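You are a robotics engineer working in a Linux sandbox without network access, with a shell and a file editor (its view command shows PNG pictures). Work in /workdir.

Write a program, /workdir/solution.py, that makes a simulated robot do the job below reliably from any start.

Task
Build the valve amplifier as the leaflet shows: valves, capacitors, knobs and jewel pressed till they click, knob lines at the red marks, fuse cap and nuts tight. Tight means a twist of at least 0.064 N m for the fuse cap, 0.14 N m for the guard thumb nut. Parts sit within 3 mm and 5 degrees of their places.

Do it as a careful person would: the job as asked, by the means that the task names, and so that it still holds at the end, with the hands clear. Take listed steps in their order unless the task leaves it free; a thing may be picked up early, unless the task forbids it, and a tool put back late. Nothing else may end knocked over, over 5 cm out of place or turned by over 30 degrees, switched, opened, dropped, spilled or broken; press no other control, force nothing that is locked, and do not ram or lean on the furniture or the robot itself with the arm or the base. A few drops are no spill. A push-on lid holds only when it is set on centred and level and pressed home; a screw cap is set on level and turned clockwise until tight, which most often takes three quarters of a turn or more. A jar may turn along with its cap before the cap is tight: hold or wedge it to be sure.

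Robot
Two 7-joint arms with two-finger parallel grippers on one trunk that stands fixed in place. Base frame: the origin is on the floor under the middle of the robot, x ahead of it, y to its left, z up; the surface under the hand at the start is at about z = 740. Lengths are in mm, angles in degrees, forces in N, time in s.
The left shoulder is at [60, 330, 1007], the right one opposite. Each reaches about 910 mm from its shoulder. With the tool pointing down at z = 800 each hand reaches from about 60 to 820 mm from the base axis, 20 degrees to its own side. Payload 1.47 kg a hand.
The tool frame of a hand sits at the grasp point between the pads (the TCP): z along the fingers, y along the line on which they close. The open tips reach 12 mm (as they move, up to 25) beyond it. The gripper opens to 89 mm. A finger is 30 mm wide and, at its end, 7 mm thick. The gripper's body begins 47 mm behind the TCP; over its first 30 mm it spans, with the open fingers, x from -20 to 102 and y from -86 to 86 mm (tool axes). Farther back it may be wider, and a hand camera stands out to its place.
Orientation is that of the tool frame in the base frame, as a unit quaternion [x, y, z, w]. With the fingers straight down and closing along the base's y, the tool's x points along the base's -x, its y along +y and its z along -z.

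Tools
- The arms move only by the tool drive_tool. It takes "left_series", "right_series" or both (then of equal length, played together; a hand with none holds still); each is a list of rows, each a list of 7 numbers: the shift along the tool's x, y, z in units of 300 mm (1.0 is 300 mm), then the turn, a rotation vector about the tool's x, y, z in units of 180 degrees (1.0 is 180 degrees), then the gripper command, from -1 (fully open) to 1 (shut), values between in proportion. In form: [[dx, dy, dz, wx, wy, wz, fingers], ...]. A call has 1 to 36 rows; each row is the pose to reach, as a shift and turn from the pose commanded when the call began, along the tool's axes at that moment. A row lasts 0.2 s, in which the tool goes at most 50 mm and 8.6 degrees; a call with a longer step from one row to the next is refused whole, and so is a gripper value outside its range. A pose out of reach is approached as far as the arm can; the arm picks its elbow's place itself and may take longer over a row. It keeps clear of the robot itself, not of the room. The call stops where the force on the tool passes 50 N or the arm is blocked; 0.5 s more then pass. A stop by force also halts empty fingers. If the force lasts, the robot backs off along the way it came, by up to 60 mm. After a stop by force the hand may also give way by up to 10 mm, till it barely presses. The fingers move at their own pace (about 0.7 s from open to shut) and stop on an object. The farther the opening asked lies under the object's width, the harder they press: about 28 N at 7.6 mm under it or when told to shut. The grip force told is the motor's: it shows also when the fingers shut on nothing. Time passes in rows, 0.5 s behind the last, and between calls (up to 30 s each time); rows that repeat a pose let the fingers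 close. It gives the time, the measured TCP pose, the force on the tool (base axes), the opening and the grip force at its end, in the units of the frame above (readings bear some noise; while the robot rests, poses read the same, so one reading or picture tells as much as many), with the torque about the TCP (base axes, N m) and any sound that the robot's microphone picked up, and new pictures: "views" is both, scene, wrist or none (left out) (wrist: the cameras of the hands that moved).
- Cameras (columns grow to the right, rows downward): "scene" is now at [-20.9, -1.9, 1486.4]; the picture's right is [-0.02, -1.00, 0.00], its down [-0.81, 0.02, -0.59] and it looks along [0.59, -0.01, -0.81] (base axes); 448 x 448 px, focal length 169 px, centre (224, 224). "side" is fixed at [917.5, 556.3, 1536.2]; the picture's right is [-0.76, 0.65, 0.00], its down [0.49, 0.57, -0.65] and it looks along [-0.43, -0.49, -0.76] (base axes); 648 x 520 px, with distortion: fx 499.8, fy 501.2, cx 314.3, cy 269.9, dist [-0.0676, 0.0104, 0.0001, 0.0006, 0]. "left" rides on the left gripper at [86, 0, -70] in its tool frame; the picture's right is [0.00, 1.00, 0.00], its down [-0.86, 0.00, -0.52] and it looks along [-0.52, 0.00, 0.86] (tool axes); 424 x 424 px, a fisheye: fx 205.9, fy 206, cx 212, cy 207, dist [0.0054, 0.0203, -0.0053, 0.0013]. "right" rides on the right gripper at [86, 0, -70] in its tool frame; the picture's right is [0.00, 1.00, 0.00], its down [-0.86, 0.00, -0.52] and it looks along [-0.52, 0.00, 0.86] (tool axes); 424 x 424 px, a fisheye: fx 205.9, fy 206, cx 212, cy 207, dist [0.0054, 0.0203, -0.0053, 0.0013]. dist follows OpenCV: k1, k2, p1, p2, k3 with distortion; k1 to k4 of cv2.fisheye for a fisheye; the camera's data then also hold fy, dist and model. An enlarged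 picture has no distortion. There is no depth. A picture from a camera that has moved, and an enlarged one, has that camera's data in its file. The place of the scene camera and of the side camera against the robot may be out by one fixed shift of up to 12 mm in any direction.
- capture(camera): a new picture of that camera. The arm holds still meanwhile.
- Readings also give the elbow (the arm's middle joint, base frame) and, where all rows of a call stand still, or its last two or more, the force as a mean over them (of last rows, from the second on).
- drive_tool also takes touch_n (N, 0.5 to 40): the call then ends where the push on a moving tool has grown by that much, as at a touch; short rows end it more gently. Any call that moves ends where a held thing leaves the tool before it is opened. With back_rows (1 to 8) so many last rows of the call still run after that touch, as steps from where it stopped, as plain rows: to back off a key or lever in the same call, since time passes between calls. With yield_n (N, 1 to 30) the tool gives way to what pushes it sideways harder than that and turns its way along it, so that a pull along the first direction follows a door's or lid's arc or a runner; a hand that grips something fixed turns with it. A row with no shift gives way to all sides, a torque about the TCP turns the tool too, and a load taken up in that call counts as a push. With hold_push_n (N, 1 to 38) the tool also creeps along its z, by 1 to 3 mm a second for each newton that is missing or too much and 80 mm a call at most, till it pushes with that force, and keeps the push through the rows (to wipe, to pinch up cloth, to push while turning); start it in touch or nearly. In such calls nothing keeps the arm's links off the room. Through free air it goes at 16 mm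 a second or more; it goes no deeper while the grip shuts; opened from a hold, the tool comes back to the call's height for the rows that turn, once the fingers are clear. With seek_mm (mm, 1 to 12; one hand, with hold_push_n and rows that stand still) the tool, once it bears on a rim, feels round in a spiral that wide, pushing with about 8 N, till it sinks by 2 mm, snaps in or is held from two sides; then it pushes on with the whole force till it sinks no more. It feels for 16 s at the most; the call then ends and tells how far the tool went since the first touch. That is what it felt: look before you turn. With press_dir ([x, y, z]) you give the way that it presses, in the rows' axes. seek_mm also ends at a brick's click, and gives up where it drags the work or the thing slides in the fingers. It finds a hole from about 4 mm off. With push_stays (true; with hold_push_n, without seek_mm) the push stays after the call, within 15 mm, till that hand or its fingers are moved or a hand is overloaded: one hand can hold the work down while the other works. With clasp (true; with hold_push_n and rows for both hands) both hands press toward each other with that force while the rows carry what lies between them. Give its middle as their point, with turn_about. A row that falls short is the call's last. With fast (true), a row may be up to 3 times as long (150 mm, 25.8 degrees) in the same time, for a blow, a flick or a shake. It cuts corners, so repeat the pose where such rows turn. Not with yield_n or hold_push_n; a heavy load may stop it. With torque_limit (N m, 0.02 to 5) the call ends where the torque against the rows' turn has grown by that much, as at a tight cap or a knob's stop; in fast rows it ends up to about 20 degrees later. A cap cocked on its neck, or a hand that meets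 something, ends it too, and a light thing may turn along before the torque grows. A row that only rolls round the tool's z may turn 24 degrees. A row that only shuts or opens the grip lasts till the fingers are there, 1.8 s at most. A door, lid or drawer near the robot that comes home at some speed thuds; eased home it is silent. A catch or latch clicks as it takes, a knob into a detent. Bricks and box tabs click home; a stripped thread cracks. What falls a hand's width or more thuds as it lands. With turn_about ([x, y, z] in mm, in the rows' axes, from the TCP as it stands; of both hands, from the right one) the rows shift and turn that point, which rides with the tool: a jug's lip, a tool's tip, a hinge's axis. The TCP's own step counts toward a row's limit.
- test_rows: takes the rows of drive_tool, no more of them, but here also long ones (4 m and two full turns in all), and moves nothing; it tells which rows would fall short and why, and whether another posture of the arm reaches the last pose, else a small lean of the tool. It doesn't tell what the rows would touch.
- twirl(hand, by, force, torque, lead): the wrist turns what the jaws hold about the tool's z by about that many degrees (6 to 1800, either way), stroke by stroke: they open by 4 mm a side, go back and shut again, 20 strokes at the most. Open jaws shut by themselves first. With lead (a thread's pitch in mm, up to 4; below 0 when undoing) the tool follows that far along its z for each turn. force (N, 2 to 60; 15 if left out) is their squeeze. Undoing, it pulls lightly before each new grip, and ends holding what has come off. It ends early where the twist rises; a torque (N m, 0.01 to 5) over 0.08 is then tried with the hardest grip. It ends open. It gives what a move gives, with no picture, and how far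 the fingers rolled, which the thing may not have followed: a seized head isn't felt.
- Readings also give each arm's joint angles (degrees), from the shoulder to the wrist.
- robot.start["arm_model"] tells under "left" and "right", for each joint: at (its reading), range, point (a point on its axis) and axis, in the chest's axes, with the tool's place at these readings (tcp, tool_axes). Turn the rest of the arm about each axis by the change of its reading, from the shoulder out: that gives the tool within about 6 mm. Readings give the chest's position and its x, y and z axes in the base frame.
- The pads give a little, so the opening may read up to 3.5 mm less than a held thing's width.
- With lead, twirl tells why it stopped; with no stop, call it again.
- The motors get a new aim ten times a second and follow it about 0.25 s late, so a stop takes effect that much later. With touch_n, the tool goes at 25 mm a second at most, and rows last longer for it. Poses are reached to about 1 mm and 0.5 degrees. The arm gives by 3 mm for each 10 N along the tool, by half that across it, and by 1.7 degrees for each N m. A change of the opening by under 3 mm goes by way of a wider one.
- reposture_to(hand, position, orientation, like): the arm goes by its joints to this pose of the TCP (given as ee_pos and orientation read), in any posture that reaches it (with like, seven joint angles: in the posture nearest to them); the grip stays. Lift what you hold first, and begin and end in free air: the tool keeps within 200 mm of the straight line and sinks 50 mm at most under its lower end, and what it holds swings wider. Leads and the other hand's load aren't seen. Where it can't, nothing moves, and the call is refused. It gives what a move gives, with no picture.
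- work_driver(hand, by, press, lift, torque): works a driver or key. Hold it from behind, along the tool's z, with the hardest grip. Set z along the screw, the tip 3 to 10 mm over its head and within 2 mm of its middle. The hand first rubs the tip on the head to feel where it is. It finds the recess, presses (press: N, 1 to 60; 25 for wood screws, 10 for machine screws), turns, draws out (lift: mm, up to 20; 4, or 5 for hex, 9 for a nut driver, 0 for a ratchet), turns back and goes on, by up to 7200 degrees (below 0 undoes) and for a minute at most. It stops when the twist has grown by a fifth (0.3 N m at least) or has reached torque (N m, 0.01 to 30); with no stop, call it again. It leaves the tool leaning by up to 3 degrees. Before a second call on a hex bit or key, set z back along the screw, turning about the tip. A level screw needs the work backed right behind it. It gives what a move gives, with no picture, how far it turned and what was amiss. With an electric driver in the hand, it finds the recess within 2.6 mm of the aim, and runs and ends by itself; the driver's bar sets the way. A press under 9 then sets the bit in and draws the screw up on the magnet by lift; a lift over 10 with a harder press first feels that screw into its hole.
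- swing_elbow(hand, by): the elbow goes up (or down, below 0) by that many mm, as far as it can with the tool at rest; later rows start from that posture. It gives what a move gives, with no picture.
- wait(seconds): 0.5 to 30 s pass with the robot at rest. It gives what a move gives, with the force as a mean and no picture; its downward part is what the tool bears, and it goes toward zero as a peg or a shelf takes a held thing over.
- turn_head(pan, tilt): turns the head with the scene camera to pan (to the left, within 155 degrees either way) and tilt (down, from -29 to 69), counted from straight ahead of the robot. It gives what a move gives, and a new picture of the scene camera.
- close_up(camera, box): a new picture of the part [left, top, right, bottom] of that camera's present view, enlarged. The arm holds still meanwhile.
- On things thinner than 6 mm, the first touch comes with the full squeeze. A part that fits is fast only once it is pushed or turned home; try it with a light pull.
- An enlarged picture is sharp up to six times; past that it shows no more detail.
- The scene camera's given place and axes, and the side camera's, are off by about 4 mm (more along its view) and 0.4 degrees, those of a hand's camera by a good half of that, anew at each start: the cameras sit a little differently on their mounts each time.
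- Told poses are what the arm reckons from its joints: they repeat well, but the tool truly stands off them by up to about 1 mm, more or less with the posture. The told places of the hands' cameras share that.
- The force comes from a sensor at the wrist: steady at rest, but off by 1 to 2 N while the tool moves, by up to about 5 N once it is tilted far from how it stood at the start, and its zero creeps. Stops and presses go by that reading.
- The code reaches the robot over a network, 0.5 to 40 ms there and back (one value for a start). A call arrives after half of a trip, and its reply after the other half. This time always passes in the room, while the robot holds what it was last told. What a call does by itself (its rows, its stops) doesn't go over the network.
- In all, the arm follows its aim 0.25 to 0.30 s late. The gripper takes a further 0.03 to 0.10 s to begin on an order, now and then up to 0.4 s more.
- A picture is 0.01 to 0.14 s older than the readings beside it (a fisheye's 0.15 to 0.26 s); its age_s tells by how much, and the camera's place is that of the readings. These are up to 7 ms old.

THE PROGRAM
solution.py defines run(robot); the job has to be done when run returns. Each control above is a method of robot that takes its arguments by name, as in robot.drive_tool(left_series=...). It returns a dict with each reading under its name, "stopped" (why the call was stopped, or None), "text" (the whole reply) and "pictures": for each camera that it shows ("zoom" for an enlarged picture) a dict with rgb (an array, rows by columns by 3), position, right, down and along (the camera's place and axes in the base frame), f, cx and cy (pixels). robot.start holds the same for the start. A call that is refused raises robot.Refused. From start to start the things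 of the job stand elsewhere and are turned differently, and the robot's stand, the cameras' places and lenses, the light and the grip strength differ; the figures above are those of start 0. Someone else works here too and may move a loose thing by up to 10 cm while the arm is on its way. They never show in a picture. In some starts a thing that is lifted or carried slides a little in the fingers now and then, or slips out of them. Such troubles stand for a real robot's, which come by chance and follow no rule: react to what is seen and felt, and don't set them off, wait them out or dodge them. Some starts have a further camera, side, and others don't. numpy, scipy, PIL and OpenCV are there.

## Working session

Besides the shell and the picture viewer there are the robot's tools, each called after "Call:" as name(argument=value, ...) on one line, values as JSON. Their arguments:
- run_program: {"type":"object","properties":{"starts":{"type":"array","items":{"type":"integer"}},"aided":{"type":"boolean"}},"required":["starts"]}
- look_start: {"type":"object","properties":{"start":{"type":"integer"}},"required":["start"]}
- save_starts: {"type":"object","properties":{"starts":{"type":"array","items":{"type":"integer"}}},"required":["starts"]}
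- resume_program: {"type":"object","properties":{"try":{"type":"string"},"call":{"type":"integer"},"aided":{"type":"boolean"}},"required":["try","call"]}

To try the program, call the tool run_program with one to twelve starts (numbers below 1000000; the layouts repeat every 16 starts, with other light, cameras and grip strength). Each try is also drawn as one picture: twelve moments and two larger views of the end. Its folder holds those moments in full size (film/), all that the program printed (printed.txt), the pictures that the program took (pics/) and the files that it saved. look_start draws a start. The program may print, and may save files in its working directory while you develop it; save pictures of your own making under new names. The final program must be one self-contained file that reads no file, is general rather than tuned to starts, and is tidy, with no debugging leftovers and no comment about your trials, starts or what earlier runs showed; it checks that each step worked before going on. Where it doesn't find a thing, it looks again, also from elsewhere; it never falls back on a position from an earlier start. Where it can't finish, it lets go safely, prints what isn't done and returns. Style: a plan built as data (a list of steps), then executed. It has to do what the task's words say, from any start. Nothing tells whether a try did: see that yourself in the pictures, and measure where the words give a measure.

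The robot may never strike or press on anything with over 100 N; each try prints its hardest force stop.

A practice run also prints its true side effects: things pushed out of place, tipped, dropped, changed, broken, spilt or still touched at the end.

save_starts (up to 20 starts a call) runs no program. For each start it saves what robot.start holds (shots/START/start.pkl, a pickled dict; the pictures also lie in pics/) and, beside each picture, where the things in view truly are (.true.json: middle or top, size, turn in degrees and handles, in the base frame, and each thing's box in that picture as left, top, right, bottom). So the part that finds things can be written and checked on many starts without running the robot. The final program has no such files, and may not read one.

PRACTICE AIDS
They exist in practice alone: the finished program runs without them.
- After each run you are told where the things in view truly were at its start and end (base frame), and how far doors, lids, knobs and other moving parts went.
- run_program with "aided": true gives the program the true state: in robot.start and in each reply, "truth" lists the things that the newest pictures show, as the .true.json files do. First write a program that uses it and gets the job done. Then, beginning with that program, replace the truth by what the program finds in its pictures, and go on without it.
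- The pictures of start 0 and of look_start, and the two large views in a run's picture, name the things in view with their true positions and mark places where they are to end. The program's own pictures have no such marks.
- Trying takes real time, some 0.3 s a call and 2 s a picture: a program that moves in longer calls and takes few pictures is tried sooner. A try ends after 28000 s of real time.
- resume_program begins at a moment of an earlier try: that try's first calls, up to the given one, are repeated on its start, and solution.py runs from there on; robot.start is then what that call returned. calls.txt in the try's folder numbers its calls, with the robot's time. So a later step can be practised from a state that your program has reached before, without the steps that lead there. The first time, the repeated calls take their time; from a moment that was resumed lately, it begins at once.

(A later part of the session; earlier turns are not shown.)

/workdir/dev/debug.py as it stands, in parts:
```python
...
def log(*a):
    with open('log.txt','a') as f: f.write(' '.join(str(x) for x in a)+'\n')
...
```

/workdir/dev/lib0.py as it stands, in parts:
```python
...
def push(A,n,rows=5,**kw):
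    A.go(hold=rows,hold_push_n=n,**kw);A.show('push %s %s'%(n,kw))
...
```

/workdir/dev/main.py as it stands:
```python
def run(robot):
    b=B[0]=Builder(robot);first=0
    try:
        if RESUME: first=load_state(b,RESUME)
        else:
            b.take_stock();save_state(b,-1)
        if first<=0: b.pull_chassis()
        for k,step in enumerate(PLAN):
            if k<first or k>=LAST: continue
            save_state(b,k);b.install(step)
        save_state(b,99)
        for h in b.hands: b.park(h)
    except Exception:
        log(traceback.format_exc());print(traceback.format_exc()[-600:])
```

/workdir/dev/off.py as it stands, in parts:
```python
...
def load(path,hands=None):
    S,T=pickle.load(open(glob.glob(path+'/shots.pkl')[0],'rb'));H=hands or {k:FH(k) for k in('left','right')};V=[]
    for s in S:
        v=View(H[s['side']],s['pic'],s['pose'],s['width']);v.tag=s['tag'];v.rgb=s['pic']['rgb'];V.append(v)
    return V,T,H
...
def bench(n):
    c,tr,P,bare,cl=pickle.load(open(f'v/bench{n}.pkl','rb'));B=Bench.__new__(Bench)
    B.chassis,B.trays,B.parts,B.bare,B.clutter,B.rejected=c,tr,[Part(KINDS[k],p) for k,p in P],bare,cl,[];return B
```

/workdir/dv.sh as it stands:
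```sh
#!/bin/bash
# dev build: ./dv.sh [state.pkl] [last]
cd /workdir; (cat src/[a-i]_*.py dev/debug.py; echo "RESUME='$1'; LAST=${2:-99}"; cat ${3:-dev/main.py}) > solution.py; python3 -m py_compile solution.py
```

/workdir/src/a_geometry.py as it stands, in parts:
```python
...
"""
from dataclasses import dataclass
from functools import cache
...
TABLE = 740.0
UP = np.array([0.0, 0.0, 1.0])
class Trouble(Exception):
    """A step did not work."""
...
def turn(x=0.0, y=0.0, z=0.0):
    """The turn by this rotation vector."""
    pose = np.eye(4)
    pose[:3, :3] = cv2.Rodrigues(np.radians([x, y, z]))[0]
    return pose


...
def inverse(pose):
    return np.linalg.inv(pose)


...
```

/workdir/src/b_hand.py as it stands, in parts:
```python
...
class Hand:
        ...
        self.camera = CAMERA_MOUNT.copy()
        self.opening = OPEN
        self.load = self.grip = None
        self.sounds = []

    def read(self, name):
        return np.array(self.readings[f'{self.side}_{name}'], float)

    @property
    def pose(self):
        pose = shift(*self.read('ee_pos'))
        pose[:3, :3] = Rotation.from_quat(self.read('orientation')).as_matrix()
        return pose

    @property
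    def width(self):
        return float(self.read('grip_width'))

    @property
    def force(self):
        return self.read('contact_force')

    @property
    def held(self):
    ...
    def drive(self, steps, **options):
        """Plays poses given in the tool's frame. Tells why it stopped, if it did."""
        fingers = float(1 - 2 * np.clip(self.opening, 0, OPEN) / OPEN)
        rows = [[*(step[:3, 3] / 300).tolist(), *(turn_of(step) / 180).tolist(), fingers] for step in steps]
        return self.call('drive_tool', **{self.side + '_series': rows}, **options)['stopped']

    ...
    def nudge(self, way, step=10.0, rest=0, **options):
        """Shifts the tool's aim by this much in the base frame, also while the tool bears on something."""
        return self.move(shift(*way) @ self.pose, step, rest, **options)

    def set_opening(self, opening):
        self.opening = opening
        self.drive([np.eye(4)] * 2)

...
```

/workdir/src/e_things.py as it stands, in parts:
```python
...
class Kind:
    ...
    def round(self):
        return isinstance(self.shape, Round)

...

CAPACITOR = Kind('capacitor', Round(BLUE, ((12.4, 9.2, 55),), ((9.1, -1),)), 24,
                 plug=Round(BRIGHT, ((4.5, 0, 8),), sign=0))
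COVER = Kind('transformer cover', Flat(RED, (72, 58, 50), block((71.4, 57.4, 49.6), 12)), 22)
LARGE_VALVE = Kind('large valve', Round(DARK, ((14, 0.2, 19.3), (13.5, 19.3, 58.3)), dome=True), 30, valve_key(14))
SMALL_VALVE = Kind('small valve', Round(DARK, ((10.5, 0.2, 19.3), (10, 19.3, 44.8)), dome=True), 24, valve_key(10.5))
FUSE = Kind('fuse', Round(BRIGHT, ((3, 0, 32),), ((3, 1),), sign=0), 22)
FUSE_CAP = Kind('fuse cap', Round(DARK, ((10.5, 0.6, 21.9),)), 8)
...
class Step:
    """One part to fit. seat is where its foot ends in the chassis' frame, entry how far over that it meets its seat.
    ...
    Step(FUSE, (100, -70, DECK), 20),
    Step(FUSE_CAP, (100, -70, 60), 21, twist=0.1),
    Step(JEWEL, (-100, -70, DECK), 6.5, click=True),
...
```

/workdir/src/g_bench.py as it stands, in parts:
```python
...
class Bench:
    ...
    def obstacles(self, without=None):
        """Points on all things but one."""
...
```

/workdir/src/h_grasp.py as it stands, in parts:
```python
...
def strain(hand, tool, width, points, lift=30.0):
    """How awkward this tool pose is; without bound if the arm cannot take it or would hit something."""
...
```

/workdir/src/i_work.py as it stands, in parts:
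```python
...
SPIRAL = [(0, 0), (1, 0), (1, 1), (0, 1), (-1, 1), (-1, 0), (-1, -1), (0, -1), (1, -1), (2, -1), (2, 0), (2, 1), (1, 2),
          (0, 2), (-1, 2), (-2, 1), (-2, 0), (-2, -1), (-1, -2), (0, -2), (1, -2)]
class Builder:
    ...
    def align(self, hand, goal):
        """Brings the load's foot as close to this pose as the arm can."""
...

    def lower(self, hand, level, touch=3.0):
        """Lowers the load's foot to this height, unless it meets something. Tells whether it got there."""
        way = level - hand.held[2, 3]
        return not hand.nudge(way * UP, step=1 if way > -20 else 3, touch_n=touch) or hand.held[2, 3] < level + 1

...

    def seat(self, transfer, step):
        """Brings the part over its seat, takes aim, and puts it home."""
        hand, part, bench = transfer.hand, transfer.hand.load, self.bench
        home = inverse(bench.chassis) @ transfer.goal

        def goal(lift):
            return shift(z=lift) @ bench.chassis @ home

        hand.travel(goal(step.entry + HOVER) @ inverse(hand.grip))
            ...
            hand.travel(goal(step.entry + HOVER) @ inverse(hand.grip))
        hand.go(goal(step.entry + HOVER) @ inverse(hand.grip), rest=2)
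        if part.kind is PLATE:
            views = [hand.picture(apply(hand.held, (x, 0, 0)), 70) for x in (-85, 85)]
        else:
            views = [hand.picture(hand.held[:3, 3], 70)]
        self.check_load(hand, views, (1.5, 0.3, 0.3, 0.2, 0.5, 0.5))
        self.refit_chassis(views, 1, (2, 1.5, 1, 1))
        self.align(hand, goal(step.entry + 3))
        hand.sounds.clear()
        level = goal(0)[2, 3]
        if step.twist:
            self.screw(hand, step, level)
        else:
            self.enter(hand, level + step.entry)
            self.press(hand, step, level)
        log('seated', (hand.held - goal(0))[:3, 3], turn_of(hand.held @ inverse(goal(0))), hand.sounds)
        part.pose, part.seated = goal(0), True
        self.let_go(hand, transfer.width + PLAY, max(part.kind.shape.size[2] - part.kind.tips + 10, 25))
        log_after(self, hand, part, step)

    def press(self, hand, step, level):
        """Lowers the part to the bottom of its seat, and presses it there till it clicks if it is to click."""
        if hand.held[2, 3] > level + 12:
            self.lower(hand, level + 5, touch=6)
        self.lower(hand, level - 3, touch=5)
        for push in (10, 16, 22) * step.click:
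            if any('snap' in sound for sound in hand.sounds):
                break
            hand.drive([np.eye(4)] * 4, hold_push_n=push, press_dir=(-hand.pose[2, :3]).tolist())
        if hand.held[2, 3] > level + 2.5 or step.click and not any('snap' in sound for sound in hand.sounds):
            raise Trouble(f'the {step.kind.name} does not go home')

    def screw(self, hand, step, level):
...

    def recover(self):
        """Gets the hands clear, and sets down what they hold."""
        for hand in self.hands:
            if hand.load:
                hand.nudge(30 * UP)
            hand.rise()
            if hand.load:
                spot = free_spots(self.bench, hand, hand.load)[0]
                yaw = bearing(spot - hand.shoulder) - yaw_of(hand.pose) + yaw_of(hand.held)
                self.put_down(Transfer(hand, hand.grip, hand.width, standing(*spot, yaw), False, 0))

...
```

```bash
cd /workdir; L=runs/014_start0/log.txt; awk '/STATE 0/,/STATE 2/' $L | cut -c1-190; awk '/STATE 8/,/^twirl/' $L | tail -8 | cut -c1-260
```

```text
STATE 0 call 110 wall 194
STEP capacitor (-78, 60, 50) 93.1
   #111 124.3 r repos   p[ 593.5 -380.   954.7] F[-0.8 -1.   0.1] M[ 0.09 -0.12  0.  ] w0.0 q7=65 
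   #112 125.3 r drive 2  p[ 593.7 -378.9  955.1] F[ 0.1 -0.4  0.2] M[0.05 0.   0.01] w34.8 q7=66 
   #113 picture
confirm capacitor [-0.06  0.31 -0.01] support 0.61 [ 593.74 -378.95  746.01]
transfer right True 3.5 lean 0 [382.24 -13.   790.  ]
   #114 126.5 r drive 2  p[ 593.7 -378.9  955.1] F[ 0.  -0.3 -0.1] M[0.04 0.   0.  ] w34.8 q7=66 
   #115 128.1 r drive 5  p[ 594.4 -378.7  838.6] F[-0.5  0.   0.2] M[-0.01 -0.07  0.  ] w34.8 q7=62 
   #116 picture
confirm capacitor [ 0.04  0.14 -0.01] support 0.66 [ 593.78 -378.81  746.  ]
   #117 128.9 r drive 1  p[ 593.6 -378.   838.1] F[ 0.1 -0.1  0.6] M[0.03 0.   0.  ] w34.8 q7=63 
   #118 131.4 r drive 10 {'touch_n': 8} p[ 593.7 -379.1  794.4] F[0.2 0.2 0. ] M[-0.05  0.03  0.  ] w34.8 q7=61 
   #119 132.6 r drive 2  p[ 593.6 -379.   794.3] F[0.  0.3 0. ] M[-0.05  0.01  0.  ] w24.8 q7=61 
   #120 133.9 r drive 4  p[ 593.7 -378.9  819.8] F[-0.1  0.2  0. ] M[-0.03 -0.01  0.  ] w24.8 q7=62 
   #121 135.3 r drive 4  p[ 594.  -379.8  978.3] F[ 0.1 -0.1 -0.5] M[0. 0. 0.] w24.8 q7=66 
   #122 137.3 r repos   p[381.4 -12.6 978.1] F[ 0.1 -0.2 -0.4] M[0.02 0.02 0.01] w24.8 q7=0 
   #123 138.3 r drive 2  p[382.8 -13.1 978.8] F[ 0.3  0.3 -0.2] M[-0.06  0.05  0.01] w24.8 q7=0 
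   #124 picture
chassis [-0.37 -0.05 -0.  ] -0.03 support 0.86
   #125 139.9 r drive 5  p[382.5 -13.2 859.3] F[-0.1 -0.4 -0.7] M[ 0.06 -0.02  0.01] w24.8 q7=1 
   #126 picture
load [-0.29 -0.03 -0.  ] [-0.    0.15  0.  ] support 0.5 marks 0
chassis [-0.19  0.08  0.  ] 0.09 support 0.8
   #127 141.1 r drive 3  p[382.  -12.8 850.3] F[ 0.  -0.4  0. ] M[0.05 0.   0.  ] w24.8 q7=2 
aligned [ 0.04 -0.3   0.  ] [-0.2  -0.13 -0.03]
   #128 142.8 r drive 7 {'touch_n': 3.0} p[381.7 -12.5 846.9] F[-0.4  0.6 -0.2] M[ 0.01 -0.01  0.01] w24.8 q7=2 stopped in row 6 (right hand): the force on the tool changed by as much as was
   #129 143.7 r drive 2  p[381.7 -12.5 847. ] F[-0.3  0.1 -0.4] M[0.05 0.03 0.  ] w24.8 q7=2 
   #130 144.7 r drive 2  p[381.8 -12.4 846. ] F[-2.6 -0.3  1.1] M[0.03 0.12 0.01] w24.8 q7=2 
feel (1, 0) -1.3 [-2.6 -0.3  1.1]
   #131 145.7 r drive 2 {'touch_n': 3.0} p[382.1 -12.5 845.6] F[-2.4 -0.4  1.8] M[0.02 0.13 0.01] w24.8 q7=1 
   #132 147.2 r drive 11 {'touch_n': 5} p[382.  -12.3 843.7] F[-0.7  0.5 -1.2] M[0.05 0.01 0.  ] w24.8 q7=1 stopped in row 5 (right hand): the force on the tool changed by as much as was ask
   #133 148.6 r drive 4 {'hold_push_n': 10, 'press_dir': [0.004458372693966701, -0.0003398759452799727, 0.9999900036486681]} p[382.6 -11.9 842.4] F[-3.3 -1.2  9.1] M[-0.02  0.21  0.01] w24.8
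   #134 150.0 r drive 4 {'hold_push_n': 16, 'press_dir': [0.004458372693966701, -0.0003398759452799727, 0.9999900036486681]} p[383.2 -11.4 838.8] F[-5.6 -2.6 13.5] M[-0.11  0.15  0.  ] w24.8
seated [0.99 1.2  0.5 ] [-0.07  0.17  0.19] ['heard: snap']
   #135 151.6 r drive 2  p[383.2 -11.4 838.8] F[-0.1 -0.6  0.4] M[ 0.09 -0.01  0.  ] w34.5 q7=2 
   #136 152.7 r drive 3  p[382.9 -13.5 872.4] F[ 0.1 -0.3  0.3] M[0.03 0.02 0.  ] w34.5 q7=1 
   #137 153.5 r drive 1  p[383.2 -13.3 872.4] F[ 0.  -0.4  0.1] M[0.06 0.   0.01] w34.5 q7=1 
   #138 picture
after [ 0.16 -0.1  -2.19] tilt 0.4 support 0.45 TRUTH [-76.32  60.27  78.  ] foot 50.0 tilt 4 yaw 164
STATE 1 call 138 wall 243
STEP capacitor (78, 60, 50) 153.5
   #139 154.9 r drive 3  p[382.7 -12.9 955.4] F[ 0.3 -0.2  0.2] M[0.04 0.05 0.  ] w34.5 q7=-0 
   #140 157.4 r repos   p[ 745.  -346.9  954.4] F[ 0.1 -0.3 -0.2] M[0.03 0.01 0.  ] w34.5 q7=-46 
   #141 158.3 r drive 2  p[ 744.5 -346.9  955.6] F[ 0.5 -0.2  0.1] M[0.03 0.08 0.01] w34.5 q7=-47 
   #142 picture
confirm capacitor [-0.26  0.38  0.  ] support 0.65 [ 750.53 -346.55  740.09]
transfer right True 3.8 lean 0 [517.94  62.88 790.  ]
   #143 159.5 r drive 2  p[ 744.8 -346.3  955.1] F[0.  0.2 0. ] M[-0.04  0.01  0.01] w34.5 q7=-46 
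   #144 161.3 r drive 6  p[ 750.2 -345.6  832.3] F[ 0.3 -0.2  0. ] M[0.02 0.04 0.01] w34.5 q7=-47 
   #145 picture
confirm capacitor [-0.1  -0.03  0.02] support 0.71 [ 750.43 -346.59  740.11]
   #146 162.1 r drive 1  p[ 749.9 -346.8  832.1] F[0.3 0.  0.3] M[0.   0.04 0.  ] w34.5 q7=-46 
   #147 164.6 r drive 10 {'touch_n': 8} p[ 751.  -346.6  789. ] F[-0.3  0.   0.4] M[-0.01 -0.04  0.  ] w34.5 q7=-47 
   #148 165.8 r drive 2  p[ 751.  -346.6  789. ] F[-0.1  0.   0.2] M[ 0.01 -0.02  0.  ] w24.8 q7=-47 
   #149 167.2 r drive 4  p[ 751.3 -346.8  814. ] F[ 0.2 -0.3 -0.5] M[0.03 0.03 0.01] w24.8 q7=-47 
   #150 168.9 r drive 5  p[ 735.9 -346.6  979.2] F[0.1 0.2 0.1] M[-0.03  0.01  0.01] w24.8 q7=-46 
   #151 171.2 r repos   p[518.1  63.5 978.8] F[ 0.3 -0.3 -0.6] M[0.03 0.05 0.  ] w24.8 q7=27 
   #152 172.2 r drive 2  p[518.3  62.2 978.6] F[ 0.  -0.3 -0.3] M[0.03 0.   0.  ] w24.8 q7=27 
   #153 picture
chassis [-0.03 -0.03  0.  ] -0.08 support 0.88
   #154 173.8 r drive 5  p[518.7  62.5 860. ] F[ 0.   0.  -0.2] M[0. 0. 0.] w24.8 q7=26 
   #155 picture
load [-0.18 -0.05 -0.06] [ 0.    0.09 -0.  ] support 0.46 marks 0
chassis [-0.24  0.07  0.  ] -0.01 support 0.82
   #156 174.9 r drive 3  p[518.3  63.4 851. ] F[ 0.4 -0.2 -0.4] M[0.02 0.06 0.01] w24.8 q7=27 
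aligned [-0.01  0.39  0.16] [-0.08 -0.18 -0.19]
   #157 176.9 r drive 7 {'touch_n': 3.0} p[518.3  63.6 846.6] F[-0.6 -0.5  2.3] M[-0.03  0.02  0.01] w24.8 q7=27 
   #158 178.6 r drive 11 {'touch_n': 5} p[518.4  63.1 844.3] F[0.6 0.2 0. ] M[ 0.05 -0.02  0.  ] w24.8 q7=27 stopped in row 6 (right hand): the force on the tool changed by as much as was as
   #159 179.9 r drive 4 {'hold_push_n': 10, 'press_dir': [-0.001985600393917498, -0.00024619843593936717, 0.9999979983866999]} p[518.4  63.3 843.1] F[-3.5 -3.6  9.8] M[-0.11  0.17  0.01] w24
   #160 181.3 r drive 4 {'hold_push_n': 16, 'press_dir': [0.00024619843593936717, -0.001985600393917498, 0.9999979983866999]} p[519.2  63.5 839.3] F[-3.5 -4.2 12.7] M[-0.16  0.14  0.01] w24.
seated [1.   0.41 0.46] [-0.17 -0.31 -0.19] ['heard: snap']
   #161 182.9 r drive 2  p[519.3  63.5 839.3] F[-0.1  0.3  0.3] M[-0.06 -0.02  0.  ] w34.5 q7=27 
   #162 184.0 r drive 3  p[519.2  63.6 872.3] F[ 0.1 -0.7  0.1] M[0.09 0.01 0.  ] w34.5 q7=27 
   #163 184.8 r drive 1  p[518.7  63.4 872.5] F[-0.3 -0.4  0.2] M[ 0.06 -0.05  0.  ] w34.5 q7=27 
   #164 picture
after [-0.21  0.15 -1.61] tilt 0.5 support 0.54 TRUTH [79.1  59.54 78.  ] foot 50.0 tilt 3 yaw -0
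STATE 2 call 164 wall 278
load [-0.27 -0.06  0.06] [ 0.   -0.04 -0.  ] support 0.65 marks 0
chassis [-0.38  0.07 -0.  ] 0.02 support 0.76
   #383 482.9 l drive 3  p[600.6 -40.3 857.5] F[-0.2  0.2  0.2] M[-0.03 -0.03  0.02] w20.5 q7=4 
aligned [-0.08 -0.07  0.52] [-0.01 -0.06  0.21]
   #384 485.0 l drive 10 {'touch_n': 3.0} p[601.1 -40.3 840.2] F[ 0.1 -0.1  0.5] M[-0.02 -0.01  0.01] w20.5 q7=4 stopped in row 8 (left hand): the force on the tool changed by as much as was asked; the comman
screw starts at 67.22419205011431
   #385 536.3 l twirl  {'by': 720, 'force': 20, 'torque': 0.1, 'lead': 1.0} p[622.7 -28.  857. ] F[ 1.1 -0.1  0.7] M[0.02 0.11 0.02] w88.8 q7=107 the force on the tool changed by as much as was asked; the commanded pose is now the measured o
twirl 84.02700407014129 clock: 536.3
```

View /workdir/runs/014_start0/film.png

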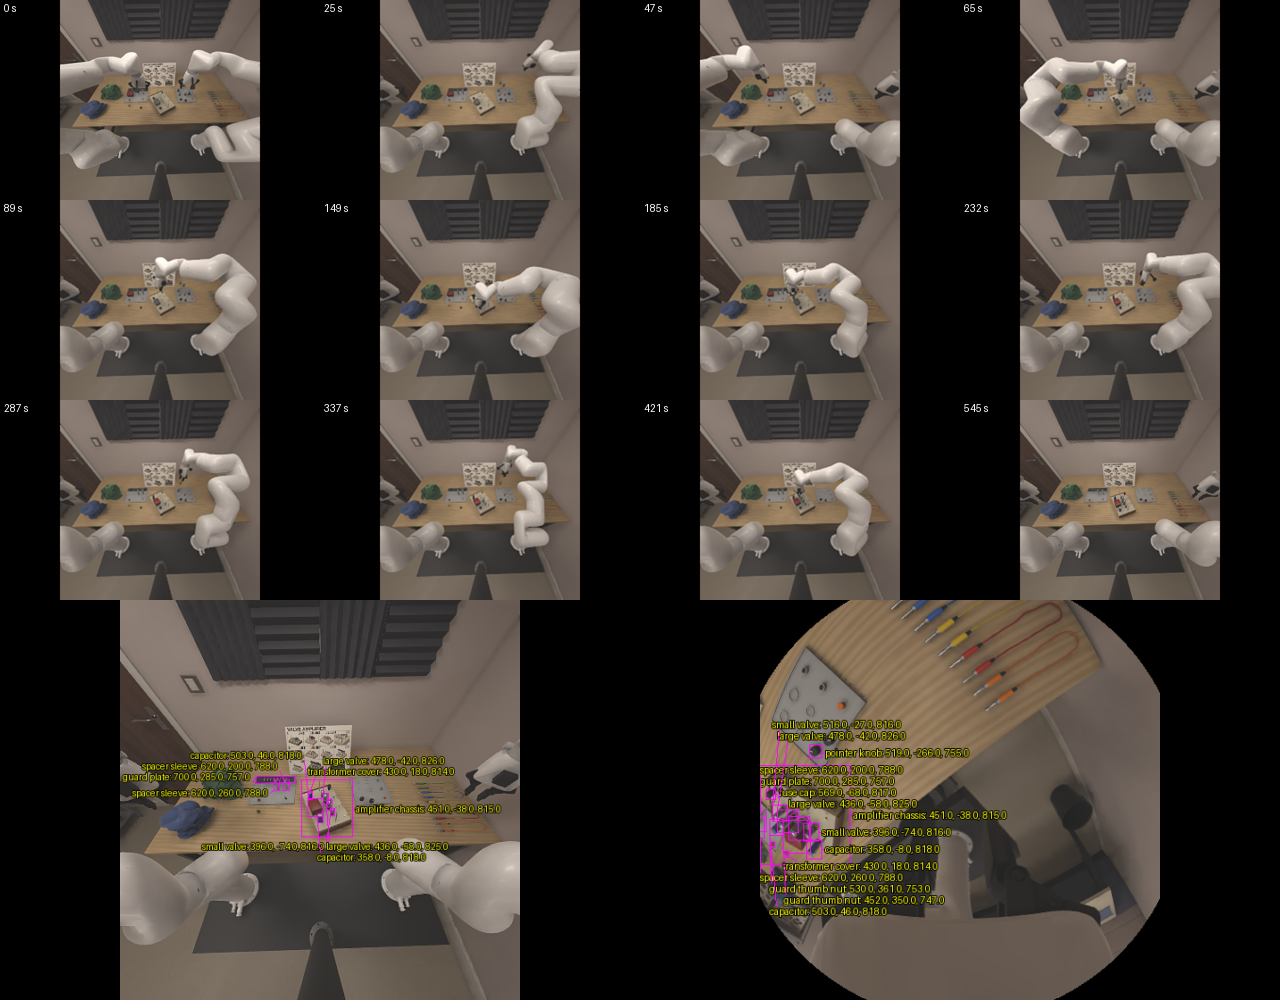

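```bash
cd /workdir; python3 - <<'EOF'
s=open('src/i_work.py').read()
i=s.index('    def lower(self');j=s.index('    def seat(self')
s=s[:i]+'''    def sink(self, hand, level, limit, rest_force):
        """Lowers the load's foot to this height, giving way sideways. Ends early at a click or at this push."""
        for _ in range(60):
            force, way = hand.force - rest_force, hand.held[2, 3] - level
            log('   sink', round(hand.held[2, 3] - TABLE, 1), force)
            if way < 0.3 or force[2] > limit or hand.clicked:
                break
            aside = np.clip(0.25 * force * (abs(force) > 0.7), -0.8, 0.8) * (1, 1, 0)
            if abs(force[:2]).max() > 2.2 + 0.25 * force[2] and _ % 3 < 2:
                hand.nudge(aside, rest=1)
            elif way > 12 and np.linalg.norm(force) < 1.5:
                hand.nudge(aside - min(way - 6, 30) * UP, step=3, rest=1, touch_n=4)
            else:
                hand.nudge(aside - 1.5 * UP, rest=1)
        return hand.held[2, 3] - level < 0.3

    def enter(self, hand, rim, rest_force):
        """Lowers the load into the mouth of its seat, feeling round for it if it bears on the rim."""
        for before, after in zip(SPIRAL, SPIRAL[1:]):
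            if self.sink(hand, rim - 2.5, 4, rest_force) or hand.clicked or hand.held[2, 3] < rim - 1.5:
                return
            log('feel', after, round(hand.held[2, 3] - rim, 2), hand.force - rest_force)
            hand.nudge((*np.subtract(after, before), 0), rest=1)
        raise Trouble(f'the {hand.load.kind.name} does not go into its seat')

'''+s[j:]
s=s.replace('''        self.align(hand, goal(step.entry + 3))
        hand.sounds.clear()
        level = goal(0)[2, 3]
        if step.twist:
            self.screw(hand, step, level)
        else:
            self.enter(hand, level + step.entry)
            self.press(hand, step, level)
''','''        self.align(hand, goal(step.entry + 2))
        hand.sounds.clear()
        level, rest_force = goal(0)[2, 3], hand.force
        self.enter(hand, level + step.entry, rest_force)
        self.sink(hand, level - 3, 22 if step.click else 3, rest_force)
        log('entered', (inverse(hand.pose) @ goal(0))[:3, 3] - hand.grip[:3, 3])
        if step.twist:
            self.screw(hand, step, transfer.width)
        elif hand.held[2, 3] > level + 2.5 or step.click and not hand.clicked:
            raise Trouble(f'the {step.kind.name} does not go home')
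''')
i=s.index('    def press(self');j=s.index('    def recover(self')
s=s[:i]+'''    def screw(self, hand, step, width):
        """Turns the part clockwise, stroke by stroke, till it takes the step's twist."""
        start, points = hand.pose, self.bench.obstacles(without=hand.load)

        def room(way):
            fits = [strain(hand, start @ turn(z=way * angle), width, points, 0) < 15 for angle in range(10, 61, 10)]
            return 10 * (fits + [False]).index(False)

        back, ahead = room(-1), room(1)
        log('room', back, ahead)
        angle, total, zero = 0, 0, hand.read('moment')
        for _ in range(14):
            while angle < ahead:
                hand.drive([turn(z=5), turn(z=10), turn(z=10), turn(z=10)])
                angle += 10
                total += 10
                twist = hand.read('moment')[2] - zero[2]
                log('twist', total, round(twist, 3), round(hand.held[2, 3] - TABLE, 1), hand.force)
                if twist > 1.3 * step.twist:
                    return
            hand.set_opening(width + 8)
            hand.drive([turn(z=-(back + angle) * k / 6) for k in range(1, 7)])
            angle = -back
            hand.set_opening(0)

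'''+s[j:]
open('src/i_work.py','w').write(s)
s=open('src/b_hand.py').read()
s=s.replace('''    @property
    def held(self):''','''    @property
    def clicked(self):
        """Whether a part has clicked home, and not come off again, since the sounds were cleared."""
        heard = [word for line in self.sounds for word in re.findall('snap|pop', line)]
        return heard[-1:] == ['snap']

    @property
    def held(self):''')
open('src/b_hand.py','w').write(s)
s=open('src/a_geometry.py').read()
s=s.replace("from dataclasses","import re\nfrom dataclasses")
open('src/a_geometry.py','w').write(s)
s=open('src/e_things.py').read()
s=s.replace("((9.1, -1),)), 24,","((9.1, -1),)), 15,").replace("dome=True), 30,","dome=True), 22,").replace("dome=True), 24,","dome=True), 21,")
s=s.replace("Step(FUSE_CAP, (100, -70, 60), 21, twist=0.1)","Step(FUSE_CAP, (100, -70, 66), 15, twist=0.1)")
open('src/e_things.py','w').write(s)
EOF
./dv.sh /workdir/runs/014_start0/state8.pkl; sed -n '363,367p' runs/014_start0/calls.txt
```

```text
363 461.1 s drive_tool
364 461.9 s drive_tool
365 461.9 s close_up
366 463.3 s drive_tool
367 465.7 s reposture_to
```

Call:
resume_program(try="014_start0", call=365, aided=true)

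```text
start 0: the program ran to its end; ended at 1522 s after 817 calls; force stops 0; side effects: none; picture: runs/015_start0/film.png
truly, at the start (base frame, mm): amplifier chassis middle [479.0, -28.0, 815.0], turned 29.0 degrees; guard plate middle [700.0, 285.0, 757.0], turned -90.0 degrees; transformer cover middle [612.0, 360.0, 771.0], turned -90.0 degrees; fuse middle [542.0, 200.0, 762.0], turned -90.0 degrees; spacer sleeve middle [620.0, 260.0, 788.0], turned -90.0 degrees; spacer sleeve middle [620.0, 200.0, 788.0], turned -90.0 degrees; fuse cap middle [420.0, 210.0, 751.0], turned 145.0 degrees; guard thumb nut middle [530.0, 361.0, 753.0], turned -24.0 degrees; guard thumb nut middle [452.0, 350.0, 747.0], turned -78.0 degrees; large valve middle [662.0, -260.0, 782.0], turned -62.0 degrees; small valve middle [589.0, -262.0, 773.0], turned -107.0 degrees; capacitor middle [593.0, -379.0, 773.0], turned 74.0 degrees; pointer knob middle [519.0, -266.0, 755.0], turned -57.0 degrees; large valve middle [812.0, -312.0, 776.0], turned -162.0 degrees; small valve middle [594.0, -336.0, 773.0], turned -32.0 degrees; capacitor middle [750.0, -347.0, 767.0], turned 61.0 degrees
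truly, at the end (base frame, mm): amplifier chassis middle [479.0, -28.0, 815.0], turned 29.0 degrees; guard plate middle [485.0, -38.0, 876.0], turned 29.0 degrees; transformer cover middle [451.0, 24.0, 814.0], turned 29.0 degrees; fuse middle [601.0, -40.0, 805.0], turned -166.0 degrees; spacer sleeve middle [387.0, -93.0, 831.0], turned 142.0 degrees; spacer sleeve middle [583.0, 16.0, 831.0], turned -84.0 degrees; fuse cap middle [600.0, -40.0, 814.0], turned 75.0 degrees; guard thumb nut middle [583.0, 16.0, 886.0], turned 134.0 degrees; guard thumb nut middle [387.0, -93.0, 886.0], turned 47.0 degrees; large valve middle [467.0, -50.0, 825.0], turned 29.0 degrees; small valve middle [430.0, -71.0, 817.0], turned 26.0 degrees; capacitor middle [382.0, -13.0, 818.0], turned -167.0 degrees; pointer knob middle [544.0, -72.0, 800.0], turned 26.0 degrees; large valve middle [506.0, -28.0, 826.0], turned 29.0 degrees; small valve middle [541.0, -8.0, 817.0], turned 29.0 degrees; capacitor middle [518.0, 63.0, 818.0], turned 29.0 degrees
```

```bash
cd /workdir; grep -v '^   #' runs/015_start0/log.txt | cut -c1-220 | head -250
```

```text
STATE 8 call 365 wall 423
STEP fuse cap (100, -70, 66) 461.9
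confirm fuse cap [ 0.54 -0.06 -0.  ] support 0.76 [421.21 209.92 739.99]
transfer left True 4.3 lean 0 [601.06 -39.79 806.  ]
confirm fuse cap [-0.13 -0.21 -0.01] support 0.79 [421.08 209.71 739.98]
chassis [-0.34 -0.01 -0.  ] 0.07 support 0.75
load [-0.14 -0.04  0.06] [ 0.   -0.03 -0.  ] support 0.63 marks 0
chassis [ 0.28  0.32 -0.  ] 0.01 support 0.74
aligned [ 0.09 -0.39 -0.07] [-0.03  0.19 -0.24]
   sink 82.9 [0. 0. 0.]
   sink 81.8 [-0.1  0.1  0.2]
   sink 80.3 [0.2 0.1 0. ]
   sink 79.1 [0.2 0.1 0.2]
   sink 77.2 [0.1 0.2 0.1]
   sink 77.2 [0.1 0.2 0.1]
   sink 69.2 [0.1 0.4 0.4]
   sink 67.5 [-0.2 -0.4  0.4]
   sink 67.5 [-0.4  0.1  2.3]
   sink 67.5 [-1.9  1.1  5.4]
entered [-0.32 -0.95  1.53]
room 20 60
twist 10 0.0 67.4 [-1.7  0.5  5.4]
twist 20 0.0 67.3 [-2.3  2.1  5.6]
twist 30 -0.01 67.2 [-2.5  1.6  5.4]
twist 40 0.0 67.1 [-1.2  1.2  4. ]
twist 50 0.0 67.0 [-0.8  1.6  3.8]
twist 60 0.03 66.9 [-0.8  1.2  4.1]
twist 70 0.01 64.5 [ 0.7 -2.4  0.4]
twist 80 0.03 64.5 [ 0.6 -2.5  0.3]
twist 90 0.01 64.4 [-0.1 -0.9  0.4]
twist 100 -0.01 64.3 [ 0.1 -0.2  0.4]
twist 110 -0.01 64.3 [0.2 0.2 0.4]
twist 120 0.0 64.2 [ 0.1 -0.2 -0.1]
twist 130 -0.01 64.2 [ 0.1 -0.3  0.1]
twist 140 0.03 64.1 [ 2.4 -2.5 -1.6]
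twist 150 0.02 65.3 [ 0.3 -2.3  0.2]
twist 160 0.01 65.2 [ 0.4 -3.2  0.6]
twist 170 0.01 65.2 [ 0.  -1.1  0.2]
twist 180 0.02 65.1 [-0.3  0.1  0.7]
twist 190 0.0 65.1 [ 0.1 -0.1  0.6]
twist 200 0.0 65.0 [0.4 0.2 0.6]
twist 210 -0.01 65.0 [0.6 0.1 0.2]
twist 220 0.0 64.9 [ 0.3 -0.2  0.2]
twist 230 0.02 64.6 [ 1.7 -3.   0.5]
twist 240 0.02 64.5 [ 0.7 -2.8  0.7]
twist 250 0.02 64.5 [ 0.4 -3.1  0.4]
twist 260 0.01 64.4 [ 0.7 -2.7  0.7]
twist 270 0.02 64.3 [ 0.6 -2.7  0.2]
twist 280 0.02 64.3 [ 0.3 -2.7  0.4]
twist 290 0.02 64.2 [ 0.6 -2.8  0.2]
twist 300 0.01 64.2 [ 0.8 -2.8  0.5]
twist 310 0.03 64.6 [ 0.5 -3.1  0.4]
twist 320 0.03 64.5 [ 0.6 -2.5  0.5]
twist 330 0.02 64.5 [ 0.7 -2.4  0.4]
twist 340 0.02 64.5 [-0.3 -0.8  0.6]
twist 350 0.04 64.4 [ 0.1 -0.1  0.6]
twist 360 0.02 64.4 [0.3 0.1 0.4]
twist 370 0.02 64.3 [ 0.4 -0.1  0.5]
twist 380 0.0 64.3 [-0.6  0.5  0.6]
twist 390 0.03 65.0 [ 1.6 -2.7  1. ]
twist 400 0.03 65.0 [ 1.5 -2.8  1.4]
twist 410 0.02 64.9 [ 1.1 -2.3  1.5]
twist 420 0.02 64.9 [ 1.3 -2.5  1.1]
twist 430 0.04 64.8 [ 1.  -2.5  1.4]
twist 440 0.01 64.7 [ 1.4 -2.8  0.9]
twist 450 0.03 64.7 [ 1.5 -3.   0.7]
twist 460 0.01 64.6 [ 2.  -3.1  1.1]
twist 470 0.01 64.8 [ 1.  -3.3  0.9]
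twist 480 0.02 64.8 [ 1.6 -3.   0.6]
twist 490 0.01 64.7 [ 0.6 -3.   0.5]
twist 500 0.01 64.6 [ 0.4 -3.7  0.6]
twist 510 0.02 64.6 [ 1.3 -3.6  0.6]
twist 520 0.02 64.5 [ 0.2 -2.4  0.7]
twist 530 0.01 64.4 [ 0.2 -3.6  0.6]
twist 540 0.02 64.4 [ 1.4 -3.4  0.7]
twist 550 0.02 64.4 [ 0.  -2.9  0.7]
twist 560 0.01 64.4 [-0.6 -2.8  0.5]
twist 570 0.02 64.3 [-0.1 -3.2  0.5]
twist 580 0.0 64.3 [-1.3  0.   1.2]
twist 590 0.03 64.2 [0.2 0.1 0.6]
twist 600 0.0 64.1 [-0.7  0.4  0.1]
twist 610 0.03 64.1 [ 1.2  0.1 -2.8]
twist 620 0.03 64.0 [ 0.8 -0.7 -3.6]
twist 630 0.02 64.7 [ 0.3 -2.8  0.6]
twist 640 0.03 64.6 [ 0.5 -3.2  0.5]
twist 650 0.03 64.6 [ 0.5 -2.7  0.9]
twist 660 0.01 64.5 [-0.6 -0.6  0.7]
twist 670 0.01 64.4 [-0.1 -0.2  0.6]
twist 680 0.0 64.4 [ 0.  -0.3  0.7]
twist 690 0.01 64.3 [ 0.6 -0.5  0.6]
twist 700 0.02 64.3 [ 1.4 -2.6  0.7]
twist 710 0.02 64.7 [ 1.6 -3.3  0.6]
twist 720 0.02 64.6 [ 0.8 -2.8  0.6]
twist 730 0.02 64.5 [ 0.8 -3.1  0.5]
twist 740 0.03 64.5 [ 1.2 -2.4  0.7]
twist 750 0.0 64.4 [ 0.5 -2.9  0.4]
twist 760 0.01 64.4 [-0.1 -2.7  0.7]
twist 770 0.01 64.3 [ 0.2 -3.1  0.8]
twist 780 0.03 64.2 [ 1.2 -2.7  0.5]
twist 790 0.01 64.6 [-0.2 -0.7  0.5]
twist 800 0.06 64.6 [-0.1 -0.1  0.6]
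twist 810 0.14 64.6 [-0.2 -0.2  0.7]
seated [-0.12 -0.5  -1.37] [-0.05  0.17 -9.77] []
after [-0.08 -0.22 -3.86] tilt 0.1 support 0.62 TRUTH [ 98.78 -70.1   74.  ] foot 63.0 tilt 0 yaw 46
STATE 9 call 506 wall 762
STEP jewel (-100, -70, 49.0) 651.7
confirm jewel [ 0.32  0.93 -0.  ] support 0.69 [ 527.42 -408.96  745.99]
transfer right True 5.5 lean 0 [ 426.43 -136.89  789.  ]
confirm jewel [-0.2  -0.18  0.02] support 0.77 [ 527.23 -409.13  746.01]
chassis [-0.36 -0.29 -0.  ] -0.05 support 0.84
load [-0.38  0.02  0.06] [-0.   -0.02  0.  ] support 0.62 marks 0
chassis [-0.27  0.28  0.  ] 0.03 support 0.67
aligned [-0.35 -0.1  -0.05] [-0.2   0.1   0.09]
   sink 57.4 [0. 0. 0.]
   sink 56.1 [-0.1  0.2  0. ]
   sink 54.2 [ 0.4 -0.2 -0.3]
   sink 52.8 [ 0.1  0.  -0.2]
   sink 52.8 [ 0.1  0.  -0.2]
   sink 51.0 [ 0.4 -0.1 -0.2]
   sink 50.1 [ 0.3 -0.4  1.1]
   sink 50.0 [-0.7 -0.8  4.3]
   sink 49.9 [-0.5  0.   5.3]
   sink 49.0 [-1.7 -0.5  8.4]
entered [-0.08 -0.06  0.05]
seated [ 0.04 -0.1   0.05] [-0.01 -0.07 -0.03] ['heard: snap']
after [-0.03 -0.02 -0.43] tilt 0.0 support 0.75
STATE 10 call 540 wall 813
STEP knob (-35, -70, 52) 689.1
confirm knob [ 0.18 -0.52 -0.  ] support 0.63 [ 502.8  -322.27  745.95]
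confirm knob [-0.03  0.42 -0.03] support 0.64 [ 502.76 -321.84  745.91]
marks 0.66 -0.5
transfer right True 12.8 lean 10 [ 482.51 -105.19  792.  ]
confirm knob [-0.13  0.27 -0.  ] support 0.67 [ 502.64 -321.57  745.91]
chassis [0.33 0.09 0.  ] 0.02 support 0.85
load [-0.34 -0.05  0.02] [ 1.25 -0.03  7.41] support 0.51 marks 0.46
chassis [-0.29  0.01  0.  ] 0.04 support 0.63
aligned [ 0.08 -0.32  0.53] [-0.08  0.23  0.02]
   sink 65.0 [0. 0. 0.]
   sink 63.1 [0.5 0.2 0. ]
   sink 62.0 [0.6 0.1 0. ]
   sink 60.8 [0.8 0.2 0. ]
   sink 58.6 [ 0.5  0.7 -0.5]
   sink 58.6 [ 0.5  0.7 -0.5]
   sink 57.6 [0.3 0.4 0.2]
   sink 55.3 [-0.1  0.2  0.2]
   sink 54.4 [ 0.2 -0.6 -0.3]
   sink 52.5 [0.1 0.4 0. ]
   sink 52.0 [0.2 0.  1.4]
   sink 50.9 [-1.1 -1.2  2.9]
entered [-0.27 -0.06 -1.03]
seated [-0.08 -0.08 -1.06] [-0.    0.14  0.01] ['heard: snap']
after [ 0.02 -0.07 -1.18] tilt 0.2 support 0.61 marks 0.45 1.4
STATE 11 call 576 wall 865
STEP knob (35, -70, 52) 729.1
confirm knob [ 0.01 -0.55 -0.  ] support 0.66 [ 520.   -266.33  745.94]
confirm knob [ 0.19  0.53 -0.06] support 0.63 [ 520.19 -265.8   745.88]
marks 0.66 0.0
transfer right True 7.0 lean 0 [543.7 -70.9 792. ]
confirm knob [-0.19  0.23 -0.02] support 0.62 [ 520.   -265.57  745.86]
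chassis [ 1.   -0.15  0.  ] -0.16 support 0.85
load [-0.62  0.01  0.01] [ 0.01  0.01 -2.6 ] support 0.65 marks 0.48
chassis [-0.67  0.09 -0.  ] -0.03 support 0.6
aligned [-0.18  0.09  0.64] [-0.04  0.08  0.06]
   sink 65.1 [0. 0. 0.]
   sink 62.9 [0.3 0.2 0.1]
   sink 62.0 [0.1 0.4 0.4]
   sink 60.6 [0.1 0.5 0.4]
   sink 58.5 [0.2 0.3 0.9]
   sink 58.5 [0.2 0.3 0.9]
   sink 57.4 [0.2 0.3 0.5]
   sink 55.4 [0.3 0.  0.4]
   sink 54.5 [0.  0.1 0.4]
   sink 53.2 [0.3 0.2 0.2]
   sink 52.0 [-0.1 -0.5  2.1]
   sink 51.1 [-0.7 -1.   3.2]
entered [ 0.23  0.43 -0.86]
seated [-0.38 -0.31 -0.86] [-0.04  0.08  0.06] ['heard: snap']
after [-0.16 -0.04 -1.12] tilt 0.0 support 0.63 marks 0.47 0.2 TRUTH [ 34.7  -70.77  60.  ] foot 51.0 tilt 0 yaw -3
STATE 12 call 612 wall 912
STEP sleeve (-112, -12, 49.0) 770.3
confirm sleeve [-0.03 -0.77 -0.01] support 0.7 [620.33 260.08 745.99]
transfer left True 4.9 lean 0 [387.21 -91.82 789.  ]
confirm sleeve [ 0.03  0.17 -0.02] support 0.67 [620.36 260.26 745.97]
chassis [ 0.87 -0.28  0.  ] 0.1 support 0.81
load [-0.75 -0.11 -0.06] [0.03 0.11 0.  ] support 0.48 marks 0
chassis [-0.43 -0.28 -0.  ] -0.0 support 0.78
aligned [-0.35 -0.27 -0.48] [-0.09 -0.28 -0.47]
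   sink 152.5 [0. 0. 0.]
   sink 151.2 [-0.2  0.   0. ]
   sink 149.9 [-0.1  0.1  0. ]
   sink 148.7 [-0.1  0.1 -0.5]
   sink 148.7 [-0.1  0.1 -0.5]
   sink 118.2 [-0.1  0.   0. ]
   sink 87.6 [-0.2  0.2  0. ]
   sink 58.2 [0.  0.2 0. ]
   sink 52.8 [-0.2 -0.2  0. ]
   sink 50.3 [0.  0.2 0. ]
   sink 49.1 [-0.1  0.  -0.4]
   sink 49.0 [-0.2  0.7  2.3]
   sink 49.0 [-1.1  1.8  6.4]
entered [-0.62 -0.31  0.02]
seated [ 0.02 -0.69  0.03] [-0.03 -0.18 -0.47] []
after [ 0.06  0.02 -1.29] tilt 0.2 support 0.58 TRUTH [-112.89  -12.05   91.  ] foot 49.0 tilt 0 yaw 113
STATE 13 call 648 wall 966
STEP sleeve (112, -12, 49.0) 816.5
confirm sleeve [ 0.24  0.32 -0.01] support 0.67 [620.73 201.03 745.96]
transfer left True 4.9 lean 0 [583.43  16.51 789.  ]
confirm sleeve [-0.1  -0.11 -0.01] support 0.7 [620.63 200.92 745.95]
chassis [ 0.12  0.16 -0.  ] 0.06 support 0.79
load [ 0.04 -0.07  0.05] [ 0.02 -0.27  0.  ] support 0.66 marks 0
chassis [-0.01 -0.17 -0.  ] -0.02 support 0.82
aligned [-0.09 -0.28  0.3 ] [-0.28 -0.11  0.15]
   sink 153.3 [0. 0. 0.]
   sink 151.9 [0.3 0.2 0.2]
   sink 149.7 [ 0.1  0.1 -0.1]
   sink 149.3 [-0.9  0.2  1.2]
   sink 146.6 [-0.4  0.1 -0.1]
   sink 146.6 [-0.4  0.1 -0.1]
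   sink 137.7 [0.3 0.1 0.8]
   sink 137.1 [ 0.3 -0.2 -0.3]
   sink 107.9 [ 0.2 -0.1  0.1]
   sink 77.9 [0.2 0.  0.4]
   sink 51.8 [0.1 0.1 0. ]
   sink 50.0 [-0.1 -0.2 -0.3]
   sink 48.8 [0.1 0.  0.2]
   sink 48.8 [0.1 0.1 2.4]
   sink 48.8 [-1.4  1.1  5.6]
entered [-0.17  0.14 -0.2 ]
seated [ 0.21 -0.08 -0.2 ] [-0.28 -0.11  0.15] []
after [-0.01  0.36 -0.23] tilt 0.4 support 0.60 TRUTH [111.77 -11.4   91.  ] foot 49.0 tilt 0 yaw -113
STATE 14 call 683 wall 1024
STEP guard plate (0, -12, 134) 859.2
confirm guard plate [0.06 0.92 0.06] support 0.77 [700.52 286.72 755.14]
transfer left True 25.6 lean 0 [485.71 -38.01 874.  ]
confirm guard plate [ 0.05 -0.28  0.11] support 0.8 [700.56 286.44 755.24]
chassis [-1.03  0.99 -0.  ] 0.09 support 0.57
load [ 0.56 -0.16 -0.26] [ 0.01 -0.04  0.02] support 0.56 marks 0
chassis [-0.01 -0.49 -0.  ] -0.03 support 0.53
aligned [-0.06 -0.27  0.61] [ 0.11 -0.02  0.3 ]
   sink 153.6 [0. 0. 0.]
   sink 151.7 [-0.2  0.   0.1]
   sink 150.3 [ 0.2  0.1 -0.2]
   sink 148.8 [ 0.4 -0.8  0. ]
   sink 147.2 [ 0.4 -0.5 -0.1]
   sink 147.2 [ 0.4 -0.5 -0.1]
   sink 137.0 [ 0.3 -0.2  0.1]
   sink 135.6 [0.3 0.1 0. ]
   sink 134.4 [0.  0.1 0.6]
   sink 134.4 [-0.5  0.4  3.4]
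entered [ 0.2  -0.53  0.41]
```

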